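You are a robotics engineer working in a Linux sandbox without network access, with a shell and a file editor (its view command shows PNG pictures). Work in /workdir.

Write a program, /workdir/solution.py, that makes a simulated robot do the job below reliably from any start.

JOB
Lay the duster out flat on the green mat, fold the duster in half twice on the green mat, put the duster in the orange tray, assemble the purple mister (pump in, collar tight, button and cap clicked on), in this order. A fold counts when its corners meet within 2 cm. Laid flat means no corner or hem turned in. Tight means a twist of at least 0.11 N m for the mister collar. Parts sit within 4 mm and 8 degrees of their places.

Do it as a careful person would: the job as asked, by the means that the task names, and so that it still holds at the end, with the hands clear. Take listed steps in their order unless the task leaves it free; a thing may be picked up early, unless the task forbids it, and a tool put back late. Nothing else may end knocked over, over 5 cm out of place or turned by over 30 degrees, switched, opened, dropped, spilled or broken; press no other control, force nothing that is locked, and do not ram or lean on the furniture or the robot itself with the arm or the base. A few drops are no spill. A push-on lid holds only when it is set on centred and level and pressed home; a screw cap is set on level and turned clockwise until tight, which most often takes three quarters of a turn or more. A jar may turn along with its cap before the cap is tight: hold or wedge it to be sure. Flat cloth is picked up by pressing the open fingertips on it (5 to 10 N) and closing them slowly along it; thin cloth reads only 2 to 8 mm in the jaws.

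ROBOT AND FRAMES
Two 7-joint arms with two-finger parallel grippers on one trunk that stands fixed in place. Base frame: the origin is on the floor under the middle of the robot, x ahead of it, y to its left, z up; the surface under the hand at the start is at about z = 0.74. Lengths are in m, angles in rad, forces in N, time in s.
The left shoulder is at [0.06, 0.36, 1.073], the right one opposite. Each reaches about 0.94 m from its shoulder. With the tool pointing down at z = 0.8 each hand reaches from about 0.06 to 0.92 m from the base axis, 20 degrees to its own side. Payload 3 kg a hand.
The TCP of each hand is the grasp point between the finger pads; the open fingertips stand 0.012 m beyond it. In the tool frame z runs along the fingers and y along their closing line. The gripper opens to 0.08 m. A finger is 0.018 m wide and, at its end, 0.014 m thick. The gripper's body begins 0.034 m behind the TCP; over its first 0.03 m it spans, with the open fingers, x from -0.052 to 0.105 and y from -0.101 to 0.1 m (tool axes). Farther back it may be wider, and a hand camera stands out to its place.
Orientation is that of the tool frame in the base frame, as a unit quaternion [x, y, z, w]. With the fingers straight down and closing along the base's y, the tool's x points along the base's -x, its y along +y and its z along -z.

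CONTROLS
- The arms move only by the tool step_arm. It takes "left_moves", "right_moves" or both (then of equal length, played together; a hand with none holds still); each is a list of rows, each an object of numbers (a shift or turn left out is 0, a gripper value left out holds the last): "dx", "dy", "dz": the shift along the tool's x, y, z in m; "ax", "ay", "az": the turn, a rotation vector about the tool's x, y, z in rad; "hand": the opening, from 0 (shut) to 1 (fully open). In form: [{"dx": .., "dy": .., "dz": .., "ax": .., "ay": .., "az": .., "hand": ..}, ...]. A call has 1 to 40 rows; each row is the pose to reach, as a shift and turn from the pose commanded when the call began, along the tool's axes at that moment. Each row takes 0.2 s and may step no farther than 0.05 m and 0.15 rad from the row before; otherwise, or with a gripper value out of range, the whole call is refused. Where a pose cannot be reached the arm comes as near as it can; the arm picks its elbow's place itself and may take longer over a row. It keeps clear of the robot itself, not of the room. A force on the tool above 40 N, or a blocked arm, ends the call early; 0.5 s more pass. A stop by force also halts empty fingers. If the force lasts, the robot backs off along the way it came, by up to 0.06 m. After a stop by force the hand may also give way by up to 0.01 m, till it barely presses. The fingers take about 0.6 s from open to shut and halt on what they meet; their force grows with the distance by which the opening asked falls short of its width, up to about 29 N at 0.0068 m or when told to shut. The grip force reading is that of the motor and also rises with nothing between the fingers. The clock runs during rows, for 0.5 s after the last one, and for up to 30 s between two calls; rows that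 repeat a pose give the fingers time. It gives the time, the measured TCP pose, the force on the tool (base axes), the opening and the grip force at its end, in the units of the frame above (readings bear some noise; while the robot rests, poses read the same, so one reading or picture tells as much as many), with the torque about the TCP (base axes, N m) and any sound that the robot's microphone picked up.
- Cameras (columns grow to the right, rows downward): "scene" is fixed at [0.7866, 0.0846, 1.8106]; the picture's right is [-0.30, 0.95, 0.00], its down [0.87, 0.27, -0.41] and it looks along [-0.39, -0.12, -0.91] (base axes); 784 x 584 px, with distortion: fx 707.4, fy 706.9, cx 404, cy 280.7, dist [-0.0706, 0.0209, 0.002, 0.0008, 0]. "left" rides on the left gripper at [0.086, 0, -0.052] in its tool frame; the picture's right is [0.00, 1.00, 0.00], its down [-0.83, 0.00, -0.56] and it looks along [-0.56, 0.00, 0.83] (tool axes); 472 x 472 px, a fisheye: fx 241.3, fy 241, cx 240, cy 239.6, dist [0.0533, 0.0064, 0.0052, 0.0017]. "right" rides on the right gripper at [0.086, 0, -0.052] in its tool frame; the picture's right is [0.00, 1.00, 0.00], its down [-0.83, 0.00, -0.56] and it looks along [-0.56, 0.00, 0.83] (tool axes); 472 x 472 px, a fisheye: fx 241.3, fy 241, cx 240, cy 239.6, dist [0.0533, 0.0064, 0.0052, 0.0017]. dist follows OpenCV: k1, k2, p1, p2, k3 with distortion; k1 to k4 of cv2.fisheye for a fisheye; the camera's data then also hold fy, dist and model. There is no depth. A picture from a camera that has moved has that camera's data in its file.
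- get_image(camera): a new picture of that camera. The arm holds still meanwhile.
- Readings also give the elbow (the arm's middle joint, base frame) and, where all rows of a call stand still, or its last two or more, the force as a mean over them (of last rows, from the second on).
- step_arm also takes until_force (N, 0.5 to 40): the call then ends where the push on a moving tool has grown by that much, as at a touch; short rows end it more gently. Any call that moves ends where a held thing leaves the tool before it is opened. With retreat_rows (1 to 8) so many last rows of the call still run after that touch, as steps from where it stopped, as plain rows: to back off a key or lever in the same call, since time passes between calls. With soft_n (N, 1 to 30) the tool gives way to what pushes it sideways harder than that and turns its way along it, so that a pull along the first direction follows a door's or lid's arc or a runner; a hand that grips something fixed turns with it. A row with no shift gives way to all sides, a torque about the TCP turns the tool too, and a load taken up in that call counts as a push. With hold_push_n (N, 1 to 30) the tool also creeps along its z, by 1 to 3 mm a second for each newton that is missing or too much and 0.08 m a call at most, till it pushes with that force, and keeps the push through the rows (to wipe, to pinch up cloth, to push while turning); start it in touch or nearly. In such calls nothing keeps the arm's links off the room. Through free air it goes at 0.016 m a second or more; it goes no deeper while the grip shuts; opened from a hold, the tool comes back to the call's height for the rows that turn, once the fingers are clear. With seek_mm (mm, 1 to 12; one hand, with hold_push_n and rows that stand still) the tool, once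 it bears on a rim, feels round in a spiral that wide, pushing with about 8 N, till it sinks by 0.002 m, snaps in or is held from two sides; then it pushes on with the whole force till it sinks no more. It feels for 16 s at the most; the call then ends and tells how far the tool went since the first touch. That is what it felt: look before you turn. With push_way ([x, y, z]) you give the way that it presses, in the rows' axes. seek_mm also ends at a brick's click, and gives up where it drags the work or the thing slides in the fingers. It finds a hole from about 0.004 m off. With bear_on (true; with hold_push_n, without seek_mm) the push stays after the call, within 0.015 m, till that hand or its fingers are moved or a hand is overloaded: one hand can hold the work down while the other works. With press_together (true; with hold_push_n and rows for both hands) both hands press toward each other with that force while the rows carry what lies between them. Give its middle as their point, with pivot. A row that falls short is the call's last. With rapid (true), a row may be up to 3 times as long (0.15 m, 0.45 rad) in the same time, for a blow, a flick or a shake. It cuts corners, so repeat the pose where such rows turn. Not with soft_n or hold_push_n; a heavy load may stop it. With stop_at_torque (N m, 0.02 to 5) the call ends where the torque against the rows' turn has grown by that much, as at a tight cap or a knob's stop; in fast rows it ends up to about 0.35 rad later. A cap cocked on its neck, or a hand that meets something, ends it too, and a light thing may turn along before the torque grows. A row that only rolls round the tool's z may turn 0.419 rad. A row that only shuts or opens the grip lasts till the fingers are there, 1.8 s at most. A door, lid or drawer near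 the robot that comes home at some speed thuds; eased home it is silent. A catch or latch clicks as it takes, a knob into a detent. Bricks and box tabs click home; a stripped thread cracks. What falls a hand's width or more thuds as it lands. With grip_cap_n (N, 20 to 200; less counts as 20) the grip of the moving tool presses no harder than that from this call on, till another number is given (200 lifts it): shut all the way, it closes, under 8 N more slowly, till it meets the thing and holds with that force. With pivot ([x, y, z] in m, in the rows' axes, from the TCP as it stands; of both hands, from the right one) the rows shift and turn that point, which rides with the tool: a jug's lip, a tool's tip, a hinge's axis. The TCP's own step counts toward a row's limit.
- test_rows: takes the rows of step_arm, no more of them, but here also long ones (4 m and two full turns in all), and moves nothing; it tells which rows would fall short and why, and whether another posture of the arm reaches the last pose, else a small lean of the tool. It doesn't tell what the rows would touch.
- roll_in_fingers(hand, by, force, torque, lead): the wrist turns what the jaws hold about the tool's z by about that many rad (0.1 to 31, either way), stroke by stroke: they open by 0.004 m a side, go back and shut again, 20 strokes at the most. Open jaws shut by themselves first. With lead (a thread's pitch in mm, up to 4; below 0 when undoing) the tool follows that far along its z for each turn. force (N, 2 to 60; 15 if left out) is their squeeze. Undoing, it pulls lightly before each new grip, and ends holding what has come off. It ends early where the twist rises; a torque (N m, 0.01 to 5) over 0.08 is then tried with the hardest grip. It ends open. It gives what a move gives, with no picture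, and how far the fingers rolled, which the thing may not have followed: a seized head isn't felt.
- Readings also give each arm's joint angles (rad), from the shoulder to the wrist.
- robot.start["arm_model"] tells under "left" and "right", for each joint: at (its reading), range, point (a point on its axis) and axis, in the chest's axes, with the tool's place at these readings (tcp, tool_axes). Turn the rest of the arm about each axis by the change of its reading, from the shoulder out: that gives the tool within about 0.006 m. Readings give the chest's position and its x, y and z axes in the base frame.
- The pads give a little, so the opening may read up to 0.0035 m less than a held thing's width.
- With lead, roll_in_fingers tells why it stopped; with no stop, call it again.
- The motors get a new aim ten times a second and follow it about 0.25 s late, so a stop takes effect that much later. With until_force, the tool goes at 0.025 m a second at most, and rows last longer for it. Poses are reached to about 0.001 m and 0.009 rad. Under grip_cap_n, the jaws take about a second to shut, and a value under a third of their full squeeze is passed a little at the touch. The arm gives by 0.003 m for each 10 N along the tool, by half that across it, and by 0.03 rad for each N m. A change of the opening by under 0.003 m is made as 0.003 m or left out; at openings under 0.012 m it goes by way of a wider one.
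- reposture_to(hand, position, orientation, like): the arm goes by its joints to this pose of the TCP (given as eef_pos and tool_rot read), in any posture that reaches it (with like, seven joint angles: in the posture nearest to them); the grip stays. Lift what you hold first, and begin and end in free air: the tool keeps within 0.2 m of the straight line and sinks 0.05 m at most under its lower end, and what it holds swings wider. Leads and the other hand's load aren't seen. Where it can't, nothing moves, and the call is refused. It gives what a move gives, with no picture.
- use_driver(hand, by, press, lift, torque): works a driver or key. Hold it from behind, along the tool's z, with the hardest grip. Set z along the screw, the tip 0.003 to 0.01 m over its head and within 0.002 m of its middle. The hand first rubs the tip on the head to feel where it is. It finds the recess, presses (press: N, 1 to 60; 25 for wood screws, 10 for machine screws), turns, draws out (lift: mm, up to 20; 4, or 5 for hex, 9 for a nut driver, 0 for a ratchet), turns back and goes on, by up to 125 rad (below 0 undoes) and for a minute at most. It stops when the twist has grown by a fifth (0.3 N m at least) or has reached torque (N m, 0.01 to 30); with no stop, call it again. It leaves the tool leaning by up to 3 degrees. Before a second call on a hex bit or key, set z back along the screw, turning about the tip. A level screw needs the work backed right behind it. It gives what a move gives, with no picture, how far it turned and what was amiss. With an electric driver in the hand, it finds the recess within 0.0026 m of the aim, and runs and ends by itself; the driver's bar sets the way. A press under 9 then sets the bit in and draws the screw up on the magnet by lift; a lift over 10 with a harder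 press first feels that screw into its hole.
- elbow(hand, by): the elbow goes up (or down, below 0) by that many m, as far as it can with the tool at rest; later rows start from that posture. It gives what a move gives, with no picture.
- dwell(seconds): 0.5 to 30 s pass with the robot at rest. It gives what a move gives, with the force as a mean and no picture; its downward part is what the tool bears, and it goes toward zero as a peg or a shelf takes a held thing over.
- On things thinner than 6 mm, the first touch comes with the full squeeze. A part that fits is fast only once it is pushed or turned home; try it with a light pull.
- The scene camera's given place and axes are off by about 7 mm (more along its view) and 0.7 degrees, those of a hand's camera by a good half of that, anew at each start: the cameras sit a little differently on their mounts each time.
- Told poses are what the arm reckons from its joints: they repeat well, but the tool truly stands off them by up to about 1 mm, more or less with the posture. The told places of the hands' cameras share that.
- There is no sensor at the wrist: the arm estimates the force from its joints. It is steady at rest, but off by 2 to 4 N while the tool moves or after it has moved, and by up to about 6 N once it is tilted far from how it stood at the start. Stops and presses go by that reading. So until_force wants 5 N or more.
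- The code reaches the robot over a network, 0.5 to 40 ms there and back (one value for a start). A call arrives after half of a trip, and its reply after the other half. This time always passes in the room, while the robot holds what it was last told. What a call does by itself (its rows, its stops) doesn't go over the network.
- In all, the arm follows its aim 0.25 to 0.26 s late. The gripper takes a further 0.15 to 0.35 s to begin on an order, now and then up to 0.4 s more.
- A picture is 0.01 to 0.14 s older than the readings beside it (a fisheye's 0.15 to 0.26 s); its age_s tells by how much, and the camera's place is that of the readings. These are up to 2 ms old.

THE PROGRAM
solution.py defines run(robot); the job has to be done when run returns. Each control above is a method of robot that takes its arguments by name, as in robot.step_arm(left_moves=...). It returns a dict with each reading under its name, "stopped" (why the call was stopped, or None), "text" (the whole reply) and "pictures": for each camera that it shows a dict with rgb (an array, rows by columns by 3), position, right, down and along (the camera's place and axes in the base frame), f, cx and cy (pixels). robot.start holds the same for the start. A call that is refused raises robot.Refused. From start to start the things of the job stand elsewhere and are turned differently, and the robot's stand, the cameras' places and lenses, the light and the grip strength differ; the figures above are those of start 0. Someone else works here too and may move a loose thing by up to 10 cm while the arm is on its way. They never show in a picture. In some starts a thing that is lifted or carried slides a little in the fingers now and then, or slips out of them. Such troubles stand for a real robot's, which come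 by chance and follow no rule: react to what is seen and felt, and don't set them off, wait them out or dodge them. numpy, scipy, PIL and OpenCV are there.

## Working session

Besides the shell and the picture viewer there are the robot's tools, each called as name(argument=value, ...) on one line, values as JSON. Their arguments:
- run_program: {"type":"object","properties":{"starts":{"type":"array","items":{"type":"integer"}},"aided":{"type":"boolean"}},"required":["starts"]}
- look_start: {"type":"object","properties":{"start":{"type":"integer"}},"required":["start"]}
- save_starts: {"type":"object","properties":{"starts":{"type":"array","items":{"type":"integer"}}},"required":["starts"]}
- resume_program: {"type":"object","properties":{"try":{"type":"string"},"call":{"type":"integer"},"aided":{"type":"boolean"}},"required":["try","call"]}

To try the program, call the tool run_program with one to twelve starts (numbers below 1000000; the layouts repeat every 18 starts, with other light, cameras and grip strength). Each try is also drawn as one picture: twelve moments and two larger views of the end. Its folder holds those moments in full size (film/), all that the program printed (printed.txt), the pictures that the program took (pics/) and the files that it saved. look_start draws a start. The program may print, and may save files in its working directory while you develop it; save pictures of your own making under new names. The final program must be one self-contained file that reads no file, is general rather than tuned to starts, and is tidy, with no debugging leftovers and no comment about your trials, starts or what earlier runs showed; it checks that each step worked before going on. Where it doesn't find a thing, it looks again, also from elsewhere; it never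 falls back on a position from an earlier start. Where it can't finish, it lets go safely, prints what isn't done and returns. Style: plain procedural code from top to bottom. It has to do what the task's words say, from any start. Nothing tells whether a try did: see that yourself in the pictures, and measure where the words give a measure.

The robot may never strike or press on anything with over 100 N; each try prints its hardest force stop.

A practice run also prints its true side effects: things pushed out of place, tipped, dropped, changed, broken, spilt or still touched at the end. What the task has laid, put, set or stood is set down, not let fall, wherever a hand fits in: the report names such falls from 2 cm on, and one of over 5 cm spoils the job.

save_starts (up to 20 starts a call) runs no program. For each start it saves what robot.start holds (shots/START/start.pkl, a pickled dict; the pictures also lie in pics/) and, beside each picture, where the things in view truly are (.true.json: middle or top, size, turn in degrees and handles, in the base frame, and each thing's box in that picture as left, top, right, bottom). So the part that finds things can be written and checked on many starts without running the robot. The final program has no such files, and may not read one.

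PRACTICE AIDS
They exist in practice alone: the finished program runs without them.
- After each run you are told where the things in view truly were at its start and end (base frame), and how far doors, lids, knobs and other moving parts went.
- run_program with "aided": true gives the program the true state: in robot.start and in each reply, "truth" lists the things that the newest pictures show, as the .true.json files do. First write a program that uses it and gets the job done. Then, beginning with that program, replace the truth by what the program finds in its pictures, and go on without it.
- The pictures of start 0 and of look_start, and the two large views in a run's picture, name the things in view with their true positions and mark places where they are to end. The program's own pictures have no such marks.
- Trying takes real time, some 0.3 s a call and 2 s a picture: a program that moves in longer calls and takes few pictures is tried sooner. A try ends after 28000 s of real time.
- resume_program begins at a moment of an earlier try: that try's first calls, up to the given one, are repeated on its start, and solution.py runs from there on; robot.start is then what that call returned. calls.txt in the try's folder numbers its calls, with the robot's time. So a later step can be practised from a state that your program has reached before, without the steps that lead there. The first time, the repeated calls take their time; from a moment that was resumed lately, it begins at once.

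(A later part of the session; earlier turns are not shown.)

run_program(starts=[0,4,6,9,14,15,20,25,31,35], aided=true)

```text
start 0: the program ran to its end; ended at 306 s after 195 calls; force stops 3, the hardest at 40 N; side effects: none; picture: runs/050_start0/film.png
truly, at the start (base frame, m): duster middle [0.553, 0.104, 0.759], its own corners [[0.503, 0.028, 0.744], [0.453, 0.104, 0.749], [0.626, 0.138, 0.744], [0.663, 0.053, 0.745]], 32% lying open; green mat top [0.525, 0.068, 0.743], turned 90.0 degrees; duster tray top [0.64, -0.265, 0.744], turned -94.0 degrees; mister pump middle [0.459, -0.335, 0.817], turned -90.0 degrees; mister collar middle [0.368, -0.254, 0.76], turned -96.0 degrees; spray button middle [0.353, -0.185, 0.756], turned -23.0 degrees; mister cap middle [0.404, -0.337, 0.762], turned -43.0 degrees; mister bottle middle [0.44, -0.188, 0.81], turned -90.0 degrees; turmeric pot middle [0.375, -0.425, 0.767], turned 90.0 degrees; salt pot middle [0.455, -0.425, 0.767], turned 90.0 degrees; mister board middle [0.425, -0.25, 0.786], turned -90.0 degrees; coriander pot middle [0.535, -0.425, 0.767], turned 90.0 degrees; cardamom pot middle [0.375, -0.507, 0.767], turned 90.0 degrees; pepper pot middle [0.455, -0.507, 0.767], turned 90.0 degrees; chilli pot middle [0.535, -0.507, 0.767], turned 90.0 degrees; cumin pot middle [0.615, -0.425, 0.767], turned 90.0 degrees
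truly, at the end (base frame, m): duster middle [0.555, 0.132, 0.752], its own corners [[0.577, -0.055, 0.746], [0.435, 0.087, 0.744], [0.484, 0.243, 0.762], [0.606, 0.197, 0.759]], 40% lying open; green mat top [0.525, 0.068, 0.743], turned 90.0 degrees; duster tray top [0.64, -0.265, 0.744], turned -94.0 degrees; mister pump middle [0.459, -0.335, 0.817], turned -90.0 degrees; mister collar middle [0.368, -0.254, 0.76], turned -96.0 degrees; spray button middle [0.353, -0.185, 0.756], turned -23.0 degrees; mister cap middle [0.404, -0.337, 0.762], turned -43.0 degrees; turmeric pot middle [0.375, -0.425, 0.767], turned 90.0 degrees; mister bottle middle [0.44, -0.188, 0.81], turned -90.0 degrees; salt pot middle [0.455, -0.425, 0.767], turned 90.0 degrees; mister board middle [0.425, -0.25, 0.786], turned -90.0 degrees; coriander pot middle [0.535, -0.425, 0.767], turned 90.0 degrees; cardamom pot middle [0.375, -0.507, 0.767], turned 90.0 degrees; pepper pot middle [0.455, -0.507, 0.767], turned 90.0 degrees; chilli pot middle [0.535, -0.507, 0.767], turned 90.0 degrees; cumin pot middle [0.615, -0.425, 0.767], turned 90.0 degrees
truly, parts that move: brown carton back bottom flap turns from 90 (shut) to 0 (open) degrees: 0 at the start, 0 to 0 on the way, 0 at the end; brown carton right bottom flap turns from 90 (shut) to 0 (open) degrees: -0 at the start, -0 to -0 on the way, -0 at the end; brown carton back wall turns from 90 (shut) to 0 (open) degrees: 178 at the start, 178 to 178 on the way, 178 at the end; brown carton right wall turns from 90 (shut) to 0 (open) degrees: 2 at the start, 2 to 2 on the way, 2 at the end; brown carton back top flap turns from 90 (shut) to 0 (open) degrees: 0 at the start, 0 to 0 on the way, 0 at the end; brown carton right top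 flap turns from 90 (shut) to 0 (open) degrees: -0 at the start, -0 to -0 on the way, -0 at the end; brown carton front bottom flap turns from 90 (shut) to 0 (open) degrees: 0 at the start, 0 to 0 on the way, 0 at the end

start 4: the program ran to its end; ended at 758 s after 501 calls; force stops 29, the hardest at 40 N; side effects: none; picture: runs/050_start4/film.png
truly, at the start (base frame, m): duster middle [0.556, 0.173, 0.759], its own corners [[0.519, 0.115, 0.744], [0.468, 0.176, 0.766], [0.619, 0.248, 0.744], [0.623, 0.082, 0.744]], 27% lying open; green mat top [0.525, 0.168, 0.743], turned 90.0 degrees; duster tray top [0.637, -0.164, 0.744], turned -96.0 degrees; mister pump middle [0.459, -0.235, 0.817], turned -90.0 degrees; mister collar middle [0.393, -0.263, 0.758], turned -137.0 degrees; spray button middle [0.385, -0.188, 0.756], turned -134.0 degrees; mister cap middle [0.359, -0.114, 0.762], turned -37.0 degrees; coriander pot middle [0.535, -0.325, 0.767], turned 90.0 degrees; cumin pot middle [0.615, -0.325, 0.767], turned 90.0 degrees; spice spoon middle [0.686, -0.33, 0.779], turned -90.0 degrees; salt pot middle [0.455, -0.325, 0.767], turned 90.0 degrees; chilli pot middle [0.535, -0.407, 0.767], turned 90.0 degrees; spice spoon middle [0.686, -0.4, 0.779], turned -90.0 degrees; pepper pot middle [0.455, -0.407, 0.767], turned 90.0 degrees; turmeric pot middle [0.375, -0.325, 0.767], turned 90.0 degrees; spoon rest middle [0.685, -0.365, 0.753], turned -90.0 degrees
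truly, at the end (base frame, m): duster middle [0.512, 0.172, 0.747], its own corners [[0.664, 0.115, 0.749], [0.662, 0.116, 0.746], [0.453, 0.325, 0.744], [0.456, 0.323, 0.748]], 50% lying open; green mat top [0.525, 0.168, 0.743], turned 90.0 degrees; duster tray top [0.637, -0.164, 0.744], turned -96.0 degrees; mister pump middle [0.459, -0.235, 0.817], turned -90.0 degrees; mister collar middle [0.393, -0.263, 0.758], turned -137.0 degrees; spray button middle [0.385, -0.188, 0.756], turned -134.0 degrees; mister cap middle [0.359, -0.114, 0.762], turned -37.0 degrees; turmeric pot middle [0.375, -0.325, 0.767], turned 90.0 degrees; mister bottle middle [0.44, -0.088, 0.81], turned -90.0 degrees; salt pot middle [0.455, -0.325, 0.767], turned 90.0 degrees; mister board middle [0.425, -0.15, 0.786], turned -90.0 degrees; coriander pot middle [0.535, -0.325, 0.767], turned 90.0 degrees; cardamom pot middle [0.375, -0.407, 0.767], turned 90.0 degrees; pepper pot middle [0.455, -0.407, 0.767], turned 90.0 degrees; chilli pot middle [0.535, -0.407, 0.767], turned 90.0 degrees; cumin pot middle [0.615, -0.325, 0.767], turned 90.0 degrees
truly, parts that move: brown carton back bottom flap turns from 90 (shut) to 0 (open) degrees: 0 at the start, 0 to 0 on the way, 0 at the end; brown carton right bottom flap turns from 90 (shut) to 0 (open) degrees: -0 at the start, -0 to -0 on the way, -0 at the end; brown carton back wall turns from 90 (shut) to 0 (open) degrees: 178 at the start, 178 to 178 on the way, 178 at the end; brown carton right wall turns from 90 (shut) to 0 (open) degrees: 2 at the start, 2 to 2 on the way, 2 at the end; brown carton back top flap turns from 90 (shut) to 0 (open) degrees: 0 at the start, 0 to 0 on the way, 0 at the end; brown carton right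 top flap turns from 90 (shut) to 0 (open) degrees: -0 at the start, -0 to -0 on the way, -0 at the end; brown carton front bottom flap turns from 90 (shut) to 0 (open) degrees: 0 at the start, 0 to 0 on the way, 0 at the end

start 6: the program ran to its end; ended at 556 s after 367 calls; force stops 16, the hardest at 40 N; side effects: none; picture: runs/050_start6/film.png
truly, at the start (base frame, m): duster middle [0.496, 0.126, 0.764], its own corners [[0.473, 0.079, 0.744], [0.434, 0.136, 0.754], [0.575, 0.151, 0.744], [0.564, 0.084, 0.745]], 19% lying open; green mat top [0.475, 0.068, 0.743], turned 90.0 degrees; duster tray top [0.623, -0.262, 0.744], turned -93.0 degrees; mister pump middle [0.409, -0.335, 0.817], turned -90.0 degrees; mister collar middle [0.35, -0.326, 0.76], turned -174.0 degrees; spray button middle [0.4, -0.274, 0.756], turned 136.0 degrees; mister cap middle [0.334, -0.216, 0.762], turned 87.0 degrees; coriander pot middle [0.485, -0.425, 0.767], turned 90.0 degrees; cumin pot middle [0.565, -0.425, 0.767], turned 90.0 degrees; salt pot middle [0.405, -0.425, 0.767], turned 90.0 degrees; spice spoon middle [0.636, -0.43, 0.779], turned -90.0 degrees; chilli pot middle [0.485, -0.507, 0.767], turned 90.0 degrees; pepper pot middle [0.405, -0.507, 0.767], turned 90.0 degrees; spice spoon middle [0.636, -0.5, 0.779], turned -90.0 degrees; turmeric pot middle [0.325, -0.425, 0.767], turned 90.0 degrees; mister bottle middle [0.39, -0.188, 0.81], turned -90.0 degrees
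truly, at the end (base frame, m): duster middle [0.459, 0.074, 0.746], its own corners [[0.396, 0.226, 0.745], [0.608, 0.017, 0.744], [0.614, 0.013, 0.749], [0.404, 0.205, 0.746]], 49% lying open; green mat top [0.475, 0.068, 0.743], turned 90.0 degrees; duster tray top [0.623, -0.262, 0.744], turned -93.0 degrees; mister pump middle [0.409, -0.335, 0.817], turned -90.0 degrees; mister collar middle [0.35, -0.326, 0.76], turned -174.0 degrees; spray button middle [0.4, -0.274, 0.756], turned 136.0 degrees; mister cap middle [0.334, -0.216, 0.762], turned 87.0 degrees; salt pot middle [0.405, -0.425, 0.767], turned 90.0 degrees; mister bottle middle [0.39, -0.188, 0.81], turned -90.0 degrees; turmeric pot middle [0.325, -0.425, 0.767], turned 90.0 degrees; coriander pot middle [0.485, -0.425, 0.767], turned 90.0 degrees; mister board middle [0.375, -0.25, 0.786], turned -90.0 degrees; pepper pot middle [0.405, -0.507, 0.767], turned 90.0 degrees; cardamom pot middle [0.325, -0.507, 0.767], turned 90.0 degrees; chilli pot middle [0.485, -0.507, 0.767], turned 90.0 degrees; cumin pot middle [0.565, -0.425, 0.767], turned 90.0 degrees
truly, parts that move: brown carton back wall turns from 90 (shut) to 0 (open) degrees: 178 at the start, 178 to 178 on the way, 178 at the end; brown carton back bottom flap turns from 90 (shut) to 0 (open) degrees: 0 at the start, 0 to 0 on the way, 0 at the end; brown carton right wall turns from 90 (shut) to 0 (open) degrees: 2 at the start, 2 to 2 on the way, 2 at the end; brown carton right bottom flap turns from 90 (shut) to 0 (open) degrees: -0 at the start, -0 to -0 on the way, -0 at the end; brown carton back top flap turns from 90 (shut) to 0 (open) degrees: 0 at the start, 0 to 0 on the way, 0 at the end; brown carton right top flap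 turns from 90 (shut) to 0 (open) degrees: -0 at the start, -0 to -0 on the way, -0 at the end; brown carton front bottom flap turns from 90 (shut) to 0 (open) degrees: 0 at the start, 0 to 0 on the way, 0 at the end

start 9: the program ran to its end; ended at 306 s after 206 calls; force stops 2, the hardest at 40 N; side effects: none; picture: runs/050_start9/film.png
truly, at the start (base frame, m): duster middle [0.632, 0.084, 0.76], its own corners [[0.596, 0.028, 0.744], [0.551, 0.072, 0.774], [0.686, 0.109, 0.744], [0.741, 0.04, 0.744]], 24% lying open; green mat top [0.625, 0.118, 0.743], turned 90.0 degrees; duster tray top [0.766, -0.209, 0.744], turned -81.0 degrees; mister pump middle [0.559, -0.285, 0.817], turned -90.0 degrees; mister collar middle [0.422, -0.099, 0.752], turned 136.0 degrees; spray button middle [0.459, -0.221, 0.756], turned 178.0 degrees; mister cap middle [0.508, -0.305, 0.762], turned -110.0 degrees; salt pot middle [0.555, -0.375, 0.767], turned 90.0 degrees; turmeric pot middle [0.475, -0.375, 0.767], turned 90.0 degrees; coriander pot middle [0.635, -0.375, 0.767], turned 90.0 degrees; pepper pot middle [0.555, -0.457, 0.767], turned 90.0 degrees; cardamom pot middle [0.475, -0.457, 0.767], turned 90.0 degrees; mister bottle middle [0.54, -0.138, 0.81], turned -90.0 degrees; chilli pot middle [0.635, -0.457, 0.767], turned 90.0 degrees; mister board middle [0.525, -0.2, 0.786], turned -90.0 degrees; cumin pot middle [0.715, -0.375, 0.767], turned 90.0 degrees
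truly, at the end (base frame, m): duster middle [0.609, 0.122, 0.746], its own corners [[0.763, 0.064, 0.746], [0.762, 0.067, 0.744], [0.545, 0.272, 0.745], [0.553, 0.272, 0.75]], 51% lying open; green mat top [0.625, 0.118, 0.743], turned 90.0 degrees; duster tray top [0.766, -0.209, 0.744], turned -81.0 degrees; mister pump middle [0.559, -0.285, 0.817], turned -90.0 degrees; mister collar middle [0.422, -0.099, 0.752], turned 136.0 degrees; spray button middle [0.459, -0.221, 0.756], turned 178.0 degrees; mister cap middle [0.508, -0.305, 0.762], turned -110.0 degrees; turmeric pot middle [0.475, -0.375, 0.767], turned 90.0 degrees; mister bottle middle [0.54, -0.138, 0.81], turned -90.0 degrees; salt pot middle [0.555, -0.375, 0.767], turned 90.0 degrees; cardamom pot middle [0.475, -0.457, 0.767], turned 90.0 degrees; mister board middle [0.525, -0.2, 0.786], turned -90.0 degrees; pepper pot middle [0.555, -0.457, 0.767], turned 90.0 degrees; blue tape gun middle [0.618, 0.384, 0.769], turned 0.0 degrees; coriander pot middle [0.635, -0.375, 0.767], turned 90.0 degrees; chilli pot middle [0.635, -0.457, 0.767], turned 90.0 degrees
truly, parts that move: brown carton back bottom flap turns from 90 (shut) to 0 (open) degrees: 0 at the start, 0 to 0 on the way, 0 at the end; brown carton right bottom flap turns from 90 (shut) to 0 (open) degrees: -0 at the start, -0 to -0 on the way, -0 at the end; brown carton back wall turns from 90 (shut) to 0 (open) degrees: 178 at the start, 178 to 178 on the way, 178 at the end; brown carton right wall turns from 90 (shut) to 0 (open) degrees: 2 at the start, 2 to 2 on the way, 2 at the end; brown carton front bottom flap turns from 90 (shut) to 0 (open) degrees: 0 at the start, 0 to 0 on the way, 0 at the end; brown carton left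 bottom flap turns from 90 (shut) to 0 (open) degrees: 0 at the start, 0 to 0 on the way, 0 at the end; brown carton back top flap turns from 90 (shut) to 0 (open) degrees: 0 at the start, 0 to 0 on the way, 0 at the end; brown carton right top flap turns from 90 (shut) to 0 (open) degrees: -0 at the start, -0 to -0 on the way, -0 at the end

start 14: the program ran to its end; ended at 349 s after 229 calls; force stops 3, the hardest at 40 N; side effects: none; picture: runs/050_start14/film.png
truly, at the start (base frame, m): duster middle [0.725, 0.136, 0.764], its own corners [[0.666, 0.111, 0.747], [0.678, 0.19, 0.758], [0.837, 0.152, 0.744], [0.772, 0.101, 0.745]], 22% lying open; green mat top [0.675, 0.118, 0.743], turned 90.0 degrees; duster tray top [0.789, -0.217, 0.744], turned -90.0 degrees; mister pump middle [0.609, -0.285, 0.817], turned -90.0 degrees; mister collar middle [0.458, -0.26, 0.752], turned -27.0 degrees; spray button middle [0.569, -0.3, 0.756], turned -96.0 degrees; mister cap middle [0.53, -0.181, 0.762], turned -118.0 degrees; turmeric pot middle [0.525, -0.375, 0.767], turned 90.0 degrees; mister bottle middle [0.59, -0.138, 0.81], turned -90.0 degrees; salt pot middle [0.605, -0.375, 0.767], turned 90.0 degrees; mister board middle [0.575, -0.2, 0.786], turned -90.0 degrees; cardamom pot middle [0.525, -0.457, 0.767], turned 90.0 degrees; coriander pot middle [0.685, -0.375, 0.767], turned 90.0 degrees; pepper pot middle [0.605, -0.457, 0.767], turned 90.0 degrees; blue tape gun middle [0.669, 0.383, 0.769], turned 0.0 degrees; chilli pot middle [0.685, -0.457, 0.767], turned 90.0 degrees
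truly, at the end (base frame, m): duster middle [0.661, 0.123, 0.747], its own corners [[0.812, 0.062, 0.753], [0.605, 0.273, 0.744], [0.603, 0.273, 0.745], [0.813, 0.065, 0.756]], 50% lying open; green mat top [0.675, 0.118, 0.743], turned 90.0 degrees; duster tray top [0.789, -0.217, 0.744], turned -90.0 degrees; mister pump middle [0.609, -0.285, 0.817], turned -90.0 degrees; mister collar middle [0.458, -0.26, 0.752], turned -27.0 degrees; spray button middle [0.569, -0.3, 0.756], turned -96.0 degrees; mister cap middle [0.53, -0.181, 0.762], turned -118.0 degrees; turmeric pot middle [0.525, -0.375, 0.767], turned 90.0 degrees; cardamom pot middle [0.525, -0.457, 0.767], turned 90.0 degrees; mister bottle middle [0.59, -0.138, 0.81], turned -90.0 degrees; salt pot middle [0.605, -0.375, 0.767], turned 90.0 degrees; mister board middle [0.575, -0.2, 0.786], turned -90.0 degrees; blue tape gun middle [0.669, 0.383, 0.769], turned 0.0 degrees; pepper pot middle [0.605, -0.457, 0.767], turned 90.0 degrees; coriander pot middle [0.685, -0.375, 0.767], turned 90.0 degrees
truly, parts that move: brown carton back bottom flap turns from 90 (shut) to 0 (open) degrees: 0 at the start, 0 to 0 on the way, 0 at the end; brown carton right bottom flap turns from 90 (shut) to 0 (open) degrees: -0 at the start, -0 to -0 on the way, -0 at the end; brown carton back wall turns from 90 (shut) to 0 (open) degrees: 178 at the start, 178 to 178 on the way, 178 at the end; brown carton right wall turns from 90 (shut) to 0 (open) degrees: 2 at the start, 2 to 2 on the way, 2 at the end; brown carton front bottom flap turns from 90 (shut) to 0 (open) degrees: 0 at the start, 0 to 0 on the way, 0 at the end; brown carton left bottom flap turns from 90 (shut) to 0 (open) degrees: 0 at the start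, 0 to 0 on the way, 0 at the end; brown carton right top flap turns from 90 (shut) to 0 (open) degrees: -0 at the start, -0 to -0 on the way, -0 at the end; brown carton back top flap turns from 90 (shut) to 0 (open) degrees: 0 at the start, 0 to 0 on the way, 0 at the end

start 15: the program ran to its end; ended at 376 s after 271 calls; force stops 22, the hardest at 40 N; side effects: none; picture: runs/050_start15/film.png
truly, at the start (base frame, m): duster middle [0.579, -0.021, 0.759], its own corners [[0.546, -0.074, 0.744], [0.495, -0.019, 0.761], [0.651, 0.032, 0.744], [0.644, -0.108, 0.744]], 25% lying open; green mat top [0.575, 0.018, 0.743], turned 90.0 degrees; duster tray top [0.685, -0.3, 0.744], turned -90.0 degrees; mister pump middle [0.509, -0.385, 0.817], turned -90.0 degrees; mister collar middle [0.417, -0.22, 0.76], turned 165.0 degrees; spray button middle [0.57, -0.351, 0.748], turned 91.0 degrees; mister cap middle [0.388, -0.427, 0.755], turned -100.0 degrees; turmeric pot middle [0.425, -0.475, 0.767], turned 90.0 degrees; blue tape gun middle [0.569, 0.283, 0.769], turned 0.0 degrees; salt pot middle [0.505, -0.475, 0.767], turned 90.0 degrees; cardamom pot middle [0.425, -0.557, 0.767], turned 90.0 degrees; pepper pot middle [0.505, -0.557, 0.767], turned 90.0 degrees; mister bottle middle [0.49, -0.238, 0.81], turned -90.0 degrees; coriander pot middle [0.585, -0.475, 0.767], turned 90.0 degrees; mister board middle [0.475, -0.3, 0.786], turned -90.0 degrees; chilli pot middle [0.585, -0.557, 0.767], turned 90.0 degrees
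truly, at the end (base frame, m): duster middle [0.558, 0.025, 0.748], its own corners [[0.712, -0.036, 0.745], [0.707, -0.03, 0.744], [0.492, 0.172, 0.754], [0.503, 0.172, 0.759]], 49% lying open; green mat top [0.575, 0.018, 0.743], turned 90.0 degrees; duster tray top [0.685, -0.3, 0.744], turned -90.0 degrees; mister pump middle [0.509, -0.385, 0.817], turned -90.0 degrees; mister collar middle [0.417, -0.22, 0.76], turned 165.0 degrees; spray button middle [0.57, -0.351, 0.748], turned 91.0 degrees; mister cap middle [0.388, -0.427, 0.755], turned -100.0 degrees; turmeric pot middle [0.425, -0.475, 0.767], turned 90.0 degrees; mister bottle middle [0.49, -0.238, 0.81], turned -90.0 degrees; salt pot middle [0.505, -0.475, 0.767], turned 90.0 degrees; cardamom pot middle [0.425, -0.557, 0.767], turned 90.0 degrees; mister board middle [0.475, -0.3, 0.786], turned -90.0 degrees; pepper pot middle [0.505, -0.557, 0.767], turned 90.0 degrees; coriander pot middle [0.585, -0.475, 0.767], turned 90.0 degrees; chilli pot middle [0.585, -0.557, 0.767], turned 90.0 degrees; blue tape gun middle [0.569, 0.283, 0.769], turned 0.0 degrees
truly, parts that move: brown carton back bottom flap turns from 90 (shut) to 0 (open) degrees: 0 at the start, 0 to 0 on the way, 0 at the end; brown carton right bottom flap turns from 90 (shut) to 0 (open) degrees: -0 at the start, -0 to -0 on the way, -0 at the end; brown carton back wall turns from 90 (shut) to 0 (open) degrees: 178 at the start, 178 to 178 on the way, 178 at the end; brown carton right wall turns from 90 (shut) to 0 (open) degrees: 2 at the start, 2 to 2 on the way, 2 at the end; brown carton front bottom flap turns from 90 (shut) to 0 (open) degrees: 0 at the start, 0 to 0 on the way, 0 at the end; brown carton left bottom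 flap turns from 90 (shut) to 0 (open) degrees: 0 at the start, 0 to 0 on the way, 0 at the end; brown carton back top flap turns from 90 (shut) to 0 (open) degrees: 0 at the start, 0 to 0 on the way, 0 at the end

start 20: the program ran to its end; ended at 488 s after 321 calls; force stops 6, the hardest at 40 N; side effects: none; picture: runs/050_start20/film.png
truly, at the start (base frame, m): duster middle [0.567, 0.147, 0.767], its own corners [[0.52, 0.11, 0.744], [0.502, 0.176, 0.754], [0.664, 0.186, 0.744], [0.619, 0.108, 0.744]], 21% lying open; green mat top [0.575, 0.118, 0.743], turned 90.0 degrees; duster tray top [0.727, -0.222, 0.744], turned -92.0 degrees; mister pump middle [0.509, -0.285, 0.817], turned -90.0 degrees; mister collar middle [0.417, -0.316, 0.757], turned -159.0 degrees; spray button middle [0.37, -0.204, 0.748], turned 92.0 degrees; mister cap middle [0.373, -0.128, 0.754], turned 116.0 degrees; coriander pot middle [0.585, -0.375, 0.767], turned 90.0 degrees; cumin pot middle [0.665, -0.375, 0.767], turned 90.0 degrees; salt pot middle [0.505, -0.375, 0.767], turned 90.0 degrees; spice spoon middle [0.736, -0.38, 0.779], turned -90.0 degrees; mister bottle middle [0.49, -0.138, 0.81], turned -90.0 degrees; chilli pot middle [0.585, -0.457, 0.767], turned 90.0 degrees; spice spoon middle [0.736, -0.45, 0.779], turned -90.0 degrees; pepper pot middle [0.505, -0.457, 0.767], turned 90.0 degrees; turmeric pot middle [0.425, -0.375, 0.767], turned 90.0 degrees
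truly, at the end (base frame, m): duster middle [0.559, 0.124, 0.748], its own corners [[0.713, 0.066, 0.744], [0.708, 0.071, 0.744], [0.494, 0.273, 0.75], [0.501, 0.272, 0.752]], 49% lying open; green mat top [0.575, 0.118, 0.743], turned 90.0 degrees; duster tray top [0.727, -0.222, 0.744], turned -92.0 degrees; mister pump middle [0.509, -0.285, 0.817], turned -90.0 degrees; mister collar middle [0.417, -0.316, 0.757], turned -159.0 degrees; spray button middle [0.37, -0.204, 0.748], turned 92.0 degrees; mister cap middle [0.373, -0.128, 0.754], turned 116.0 degrees; turmeric pot middle [0.425, -0.375, 0.767], turned 90.0 degrees; mister bottle middle [0.49, -0.138, 0.81], turned -90.0 degrees; salt pot middle [0.505, -0.375, 0.767], turned 90.0 degrees; cardamom pot middle [0.425, -0.457, 0.767], turned 90.0 degrees; mister board middle [0.475, -0.2, 0.786], turned -90.0 degrees; pepper pot middle [0.505, -0.457, 0.767], turned 90.0 degrees; coriander pot middle [0.585, -0.375, 0.767], turned 90.0 degrees; chilli pot middle [0.585, -0.457, 0.767], turned 90.0 degrees; blue tape gun middle [0.568, 0.384, 0.769], turned 0.0 degrees
truly, parts that move: brown carton back bottom flap turns from 90 (shut) to 0 (open) degrees: 0 at the start, 0 to 0 on the way, 0 at the end; brown carton right bottom flap turns from 90 (shut) to 0 (open) degrees: -0 at the start, -0 to -0 on the way, -0 at the end; brown carton back wall turns from 90 (shut) to 0 (open) degrees: 178 at the start, 178 to 178 on the way, 178 at the end; brown carton right wall turns from 90 (shut) to 0 (open) degrees: 2 at the start, 2 to 2 on the way, 2 at the end; brown carton front bottom flap turns from 90 (shut) to 0 (open) degrees: 0 at the start, 0 to 0 on the way, 0 at the end; brown carton left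 bottom flap turns from 90 (shut) to 0 (open) degrees: 0 at the start, 0 to 0 on the way, 0 at the end; brown carton back top flap turns from 90 (shut) to 0 (open) degrees: 0 at the start, 0 to 0 on the way, 0 at the end

start 25: the program ran to its end; ended at 494 s after 306 calls; force stops 14, the hardest at 40 N; side effects: none; picture: runs/050_start25/film.png
truly, at the start (base frame, m): duster middle [0.544, 0.169, 0.76], its own corners [[0.49, 0.158, 0.746], [0.475, 0.221, 0.771], [0.642, 0.183, 0.744], [0.598, 0.095, 0.745]], 26% lying open; green mat top [0.525, 0.218, 0.743], turned 90.0 degrees; duster tray top [0.679, -0.107, 0.744], turned -81.0 degrees; mister pump middle [0.459, -0.185, 0.817], turned -90.0 degrees; mister collar middle [0.441, -0.114, 0.76], turned -69.0 degrees; spray button middle [0.326, -0.041, 0.748], turned -82.0 degrees; mister cap middle [0.494, -0.114, 0.762], turned -152.0 degrees; blue tape gun middle [0.519, 0.483, 0.769], turned 0.0 degrees; mister bottle middle [0.44, -0.038, 0.81], turned -90.0 degrees; coriander pot middle [0.535, -0.275, 0.767], turned 90.0 degrees; salt pot middle [0.455, -0.275, 0.767], turned 90.0 degrees; cumin pot middle [0.615, -0.275, 0.767], turned 90.0 degrees; spice spoon middle [0.686, -0.28, 0.779], turned -90.0 degrees; mister board middle [0.425, -0.1, 0.786], turned -90.0 degrees; chilli pot middle [0.535, -0.357, 0.767], turned 90.0 degrees; turmeric pot middle [0.375, -0.275, 0.767], turned 90.0 degrees
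truly, at the end (base frame, m): duster middle [0.535, 0.224, 0.748], its own corners [[0.649, 0.188, 0.75], [0.666, 0.355, 0.752], [0.453, 0.356, 0.757], [0.435, 0.164, 0.756]], 59% lying open; green mat top [0.525, 0.218, 0.743], turned 90.0 degrees; duster tray top [0.679, -0.107, 0.744], turned -81.0 degrees; mister pump middle [0.459, -0.185, 0.817], turned -90.0 degrees; mister collar middle [0.441, -0.114, 0.76], turned -69.0 degrees; spray button middle [0.326, -0.041, 0.748], turned -82.0 degrees; mister cap middle [0.494, -0.114, 0.762], turned -152.0 degrees; turmeric pot middle [0.375, -0.275, 0.767], turned 90.0 degrees; mister bottle middle [0.44, -0.038, 0.81], turned -90.0 degrees; salt pot middle [0.455, -0.275, 0.767], turned 90.0 degrees; mister board middle [0.425, -0.1, 0.786], turned -90.0 degrees; coriander pot middle [0.535, -0.275, 0.767], turned 90.0 degrees; cardamom pot middle [0.375, -0.357, 0.767], turned 90.0 degrees; pepper pot middle [0.455, -0.357, 0.767], turned 90.0 degrees; chilli pot middle [0.535, -0.357, 0.767], turned 90.0 degrees; cumin pot middle [0.615, -0.275, 0.767], turned 90.0 degrees
truly, parts that move: brown carton back bottom flap turns from 90 (shut) to 0 (open) degrees: 0 at the start, 0 to 0 on the way, 0 at the end; brown carton right bottom flap turns from 90 (shut) to 0 (open) degrees: -0 at the start, -0 to -0 on the way, -0 at the end; brown carton back wall turns from 90 (shut) to 0 (open) degrees: 178 at the start, 178 to 178 on the way, 178 at the end; brown carton right wall turns from 90 (shut) to 0 (open) degrees: 2 at the start, 2 to 2 on the way, 2 at the end; brown carton back top flap turns from 90 (shut) to 0 (open) degrees: 0 at the start, 0 to 0 on the way, 0 at the end; brown carton front bottom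 flap turns from 90 (shut) to 0 (open) degrees: 0 at the start, 0 to 0 on the way, 0 at the end; brown carton left bottom flap turns from 90 (shut) to 0 (open) degrees: 0 at the start, 0 to 0 on the way, 0 at the end

start 31: the program ran to its end; ended at 429 s after 293 calls; force stops 11, the hardest at 40 N; side effects: none; picture: runs/050_start31/film.png
truly, at the start (base frame, m): duster middle [0.596, 0.2, 0.763], its own corners [[0.551, 0.163, 0.744], [0.524, 0.226, 0.766], [0.673, 0.2, 0.744], [0.639, 0.179, 0.745]], 19% lying open; green mat top [0.575, 0.218, 0.743], turned 90.0 degrees; duster tray top [0.701, -0.115, 0.744], turned -99.0 degrees; mister pump middle [0.509, -0.185, 0.817], turned -90.0 degrees; mister collar middle [0.384, -0.057, 0.752], turned -127.0 degrees; spray button middle [0.562, -0.187, 0.748], turned 91.0 degrees; mister cap middle [0.363, -0.181, 0.754], turned 67.0 degrees; mister bottle middle [0.49, -0.038, 0.81], turned -90.0 degrees; salt pot middle [0.505, -0.275, 0.767], turned 90.0 degrees; turmeric pot middle [0.425, -0.275, 0.767], turned 90.0 degrees; coriander pot middle [0.585, -0.275, 0.767], turned 90.0 degrees; mister board middle [0.475, -0.1, 0.786], turned -90.0 degrees; pepper pot middle [0.505, -0.357, 0.767], turned 90.0 degrees; cardamom pot middle [0.425, -0.357, 0.767], turned 90.0 degrees; chilli pot middle [0.585, -0.357, 0.767], turned 90.0 degrees; cumin pot middle [0.665, -0.275, 0.767], turned 90.0 degrees
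truly, at the end (base frame, m): duster middle [0.558, 0.226, 0.746], its own corners [[0.71, 0.167, 0.747], [0.71, 0.166, 0.744], [0.498, 0.377, 0.744], [0.502, 0.373, 0.751]], 50% lying open; green mat top [0.575, 0.218, 0.743], turned 90.0 degrees; duster tray top [0.701, -0.115, 0.744], turned -99.0 degrees; mister pump middle [0.509, -0.185, 0.817], turned -90.0 degrees; mister collar middle [0.384, -0.057, 0.752], turned -127.0 degrees; spray button middle [0.562, -0.187, 0.748], turned 91.0 degrees; mister cap middle [0.363, -0.181, 0.754], turned 67.0 degrees; turmeric pot middle [0.425, -0.275, 0.767], turned 90.0 degrees; mister bottle middle [0.49, -0.038, 0.81], turned -90.0 degrees; salt pot middle [0.505, -0.275, 0.767], turned 90.0 degrees; cardamom pot middle [0.425, -0.357, 0.767], turned 90.0 degrees; mister board middle [0.475, -0.1, 0.786], turned -90.0 degrees; pepper pot middle [0.505, -0.357, 0.767], turned 90.0 degrees; coriander pot middle [0.585, -0.275, 0.767], turned 90.0 degrees; chilli pot middle [0.585, -0.357, 0.767], turned 90.0 degrees; blue tape gun middle [0.568, 0.484, 0.769], turned 0.0 degrees
truly, parts that move: brown carton back bottom flap turns from 90 (shut) to 0 (open) degrees: 0 at the start, 0 to 0 on the way, 0 at the end; brown carton right bottom flap turns from 90 (shut) to 0 (open) degrees: -0 at the start, -0 to -0 on the way, -0 at the end; brown carton back wall turns from 90 (shut) to 0 (open) degrees: 178 at the start, 178 to 178 on the way, 178 at the end; brown carton right wall turns from 90 (shut) to 0 (open) degrees: 2 at the start, 2 to 2 on the way, 2 at the end; brown carton front bottom flap turns from 90 (shut) to 0 (open) degrees: 0 at the start, 0 to 0 on the way, 0 at the end; brown carton left bottom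 flap turns from 90 (shut) to 0 (open) degrees: 0 at the start, 0 to 0 on the way, 0 at the end; brown carton back top flap turns from 90 (shut) to 0 (open) degrees: 0 at the start, 0 to 0 on the way, 0 at the end

start 35: the program ran to its end; ended at 234 s after 154 calls; force stops 0; side effects: none; picture: runs/050_start35/film.png
truly, at the start (base frame, m): duster middle [0.712, 0.159, 0.763], its own corners [[0.653, 0.123, 0.744], [0.64, 0.203, 0.752], [0.807, 0.166, 0.744], [0.764, 0.104, 0.744]], 25% lying open; green mat top [0.675, 0.168, 0.743], turned 90.0 degrees; duster tray top [0.814, -0.163, 0.744], turned -85.0 degrees; mister pump middle [0.609, -0.235, 0.817], turned -90.0 degrees; mister collar middle [0.52, -0.088, 0.76], turned 137.0 degrees; spray button middle [0.464, -0.234, 0.748], turned 146.0 degrees; mister cap middle [0.551, -0.206, 0.762], turned -91.0 degrees; salt pot middle [0.605, -0.325, 0.767], turned 90.0 degrees; coriander pot middle [0.685, -0.325, 0.767], turned 90.0 degrees; turmeric pot middle [0.525, -0.325, 0.767], turned 90.0 degrees; pepper pot middle [0.605, -0.407, 0.767], turned 90.0 degrees; mister bottle middle [0.59, -0.088, 0.81], turned -90.0 degrees; chilli pot middle [0.685, -0.407, 0.767], turned 90.0 degrees; cardamom pot middle [0.525, -0.407, 0.767], turned 90.0 degrees; cumin pot middle [0.765, -0.325, 0.767], turned 90.0 degrees; mister board middle [0.575, -0.15, 0.786], turned -90.0 degrees
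truly, at the end (base frame, m): duster middle [0.672, 0.143, 0.764], its own corners [[0.653, 0.189, 0.765], [0.715, 0.185, 0.744], [0.671, 0.157, 0.744], [0.74, 0.136, 0.744]], 19% lying open; green mat top [0.675, 0.168, 0.743], turned 90.0 degrees; duster tray top [0.814, -0.163, 0.744], turned -85.0 degrees; mister pump middle [0.609, -0.235, 0.817], turned -90.0 degrees; mister collar middle [0.52, -0.088, 0.76], turned 137.0 degrees; spray button middle [0.464, -0.234, 0.748], turned 146.0 degrees; mister cap middle [0.551, -0.206, 0.762], turned -91.0 degrees; turmeric pot middle [0.525, -0.325, 0.767], turned 90.0 degrees; cardamom pot middle [0.525, -0.407, 0.767], turned 90.0 degrees; mister bottle middle [0.59, -0.088, 0.81], turned -90.0 degrees; salt pot middle [0.605, -0.325, 0.767], turned 90.0 degrees; mister board middle [0.575, -0.15, 0.786], turned -90.0 degrees; blue tape gun middle [0.669, 0.433, 0.769], turned 0.0 degrees; pepper pot middle [0.605, -0.407, 0.767], turned 90.0 degrees; coriander pot middle [0.685, -0.325, 0.767], turned 90.0 degrees
truly, parts that move: brown carton back bottom flap turns from 90 (shut) to 0 (open) degrees: 0 at the start, 0 to 0 on the way, 0 at the end; brown carton right bottom flap turns from 90 (shut) to 0 (open) degrees: -0 at the start, -0 to -0 on the way, -0 at the end; brown carton back wall turns from 90 (shut) to 0 (open) degrees: 178 at the start, 178 to 178 on the way, 178 at the end; brown carton right wall turns from 90 (shut) to 0 (open) degrees: 2 at the start, 2 to 2 on the way, 2 at the end; brown carton front bottom flap turns from 90 (shut) to 0 (open) degrees: 0 at the start, 0 to 0 on the way, 0 at the end; brown carton left bottom flap turns from 90 (shut) to 0 (open) degrees: 0 at the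 start, 0 to 0 on the way, 0 at the end; brown carton back top flap turns from 90 (shut) to 0 (open) degrees: 0 at the start, 0 to 0 on the way, 0 at the end
```

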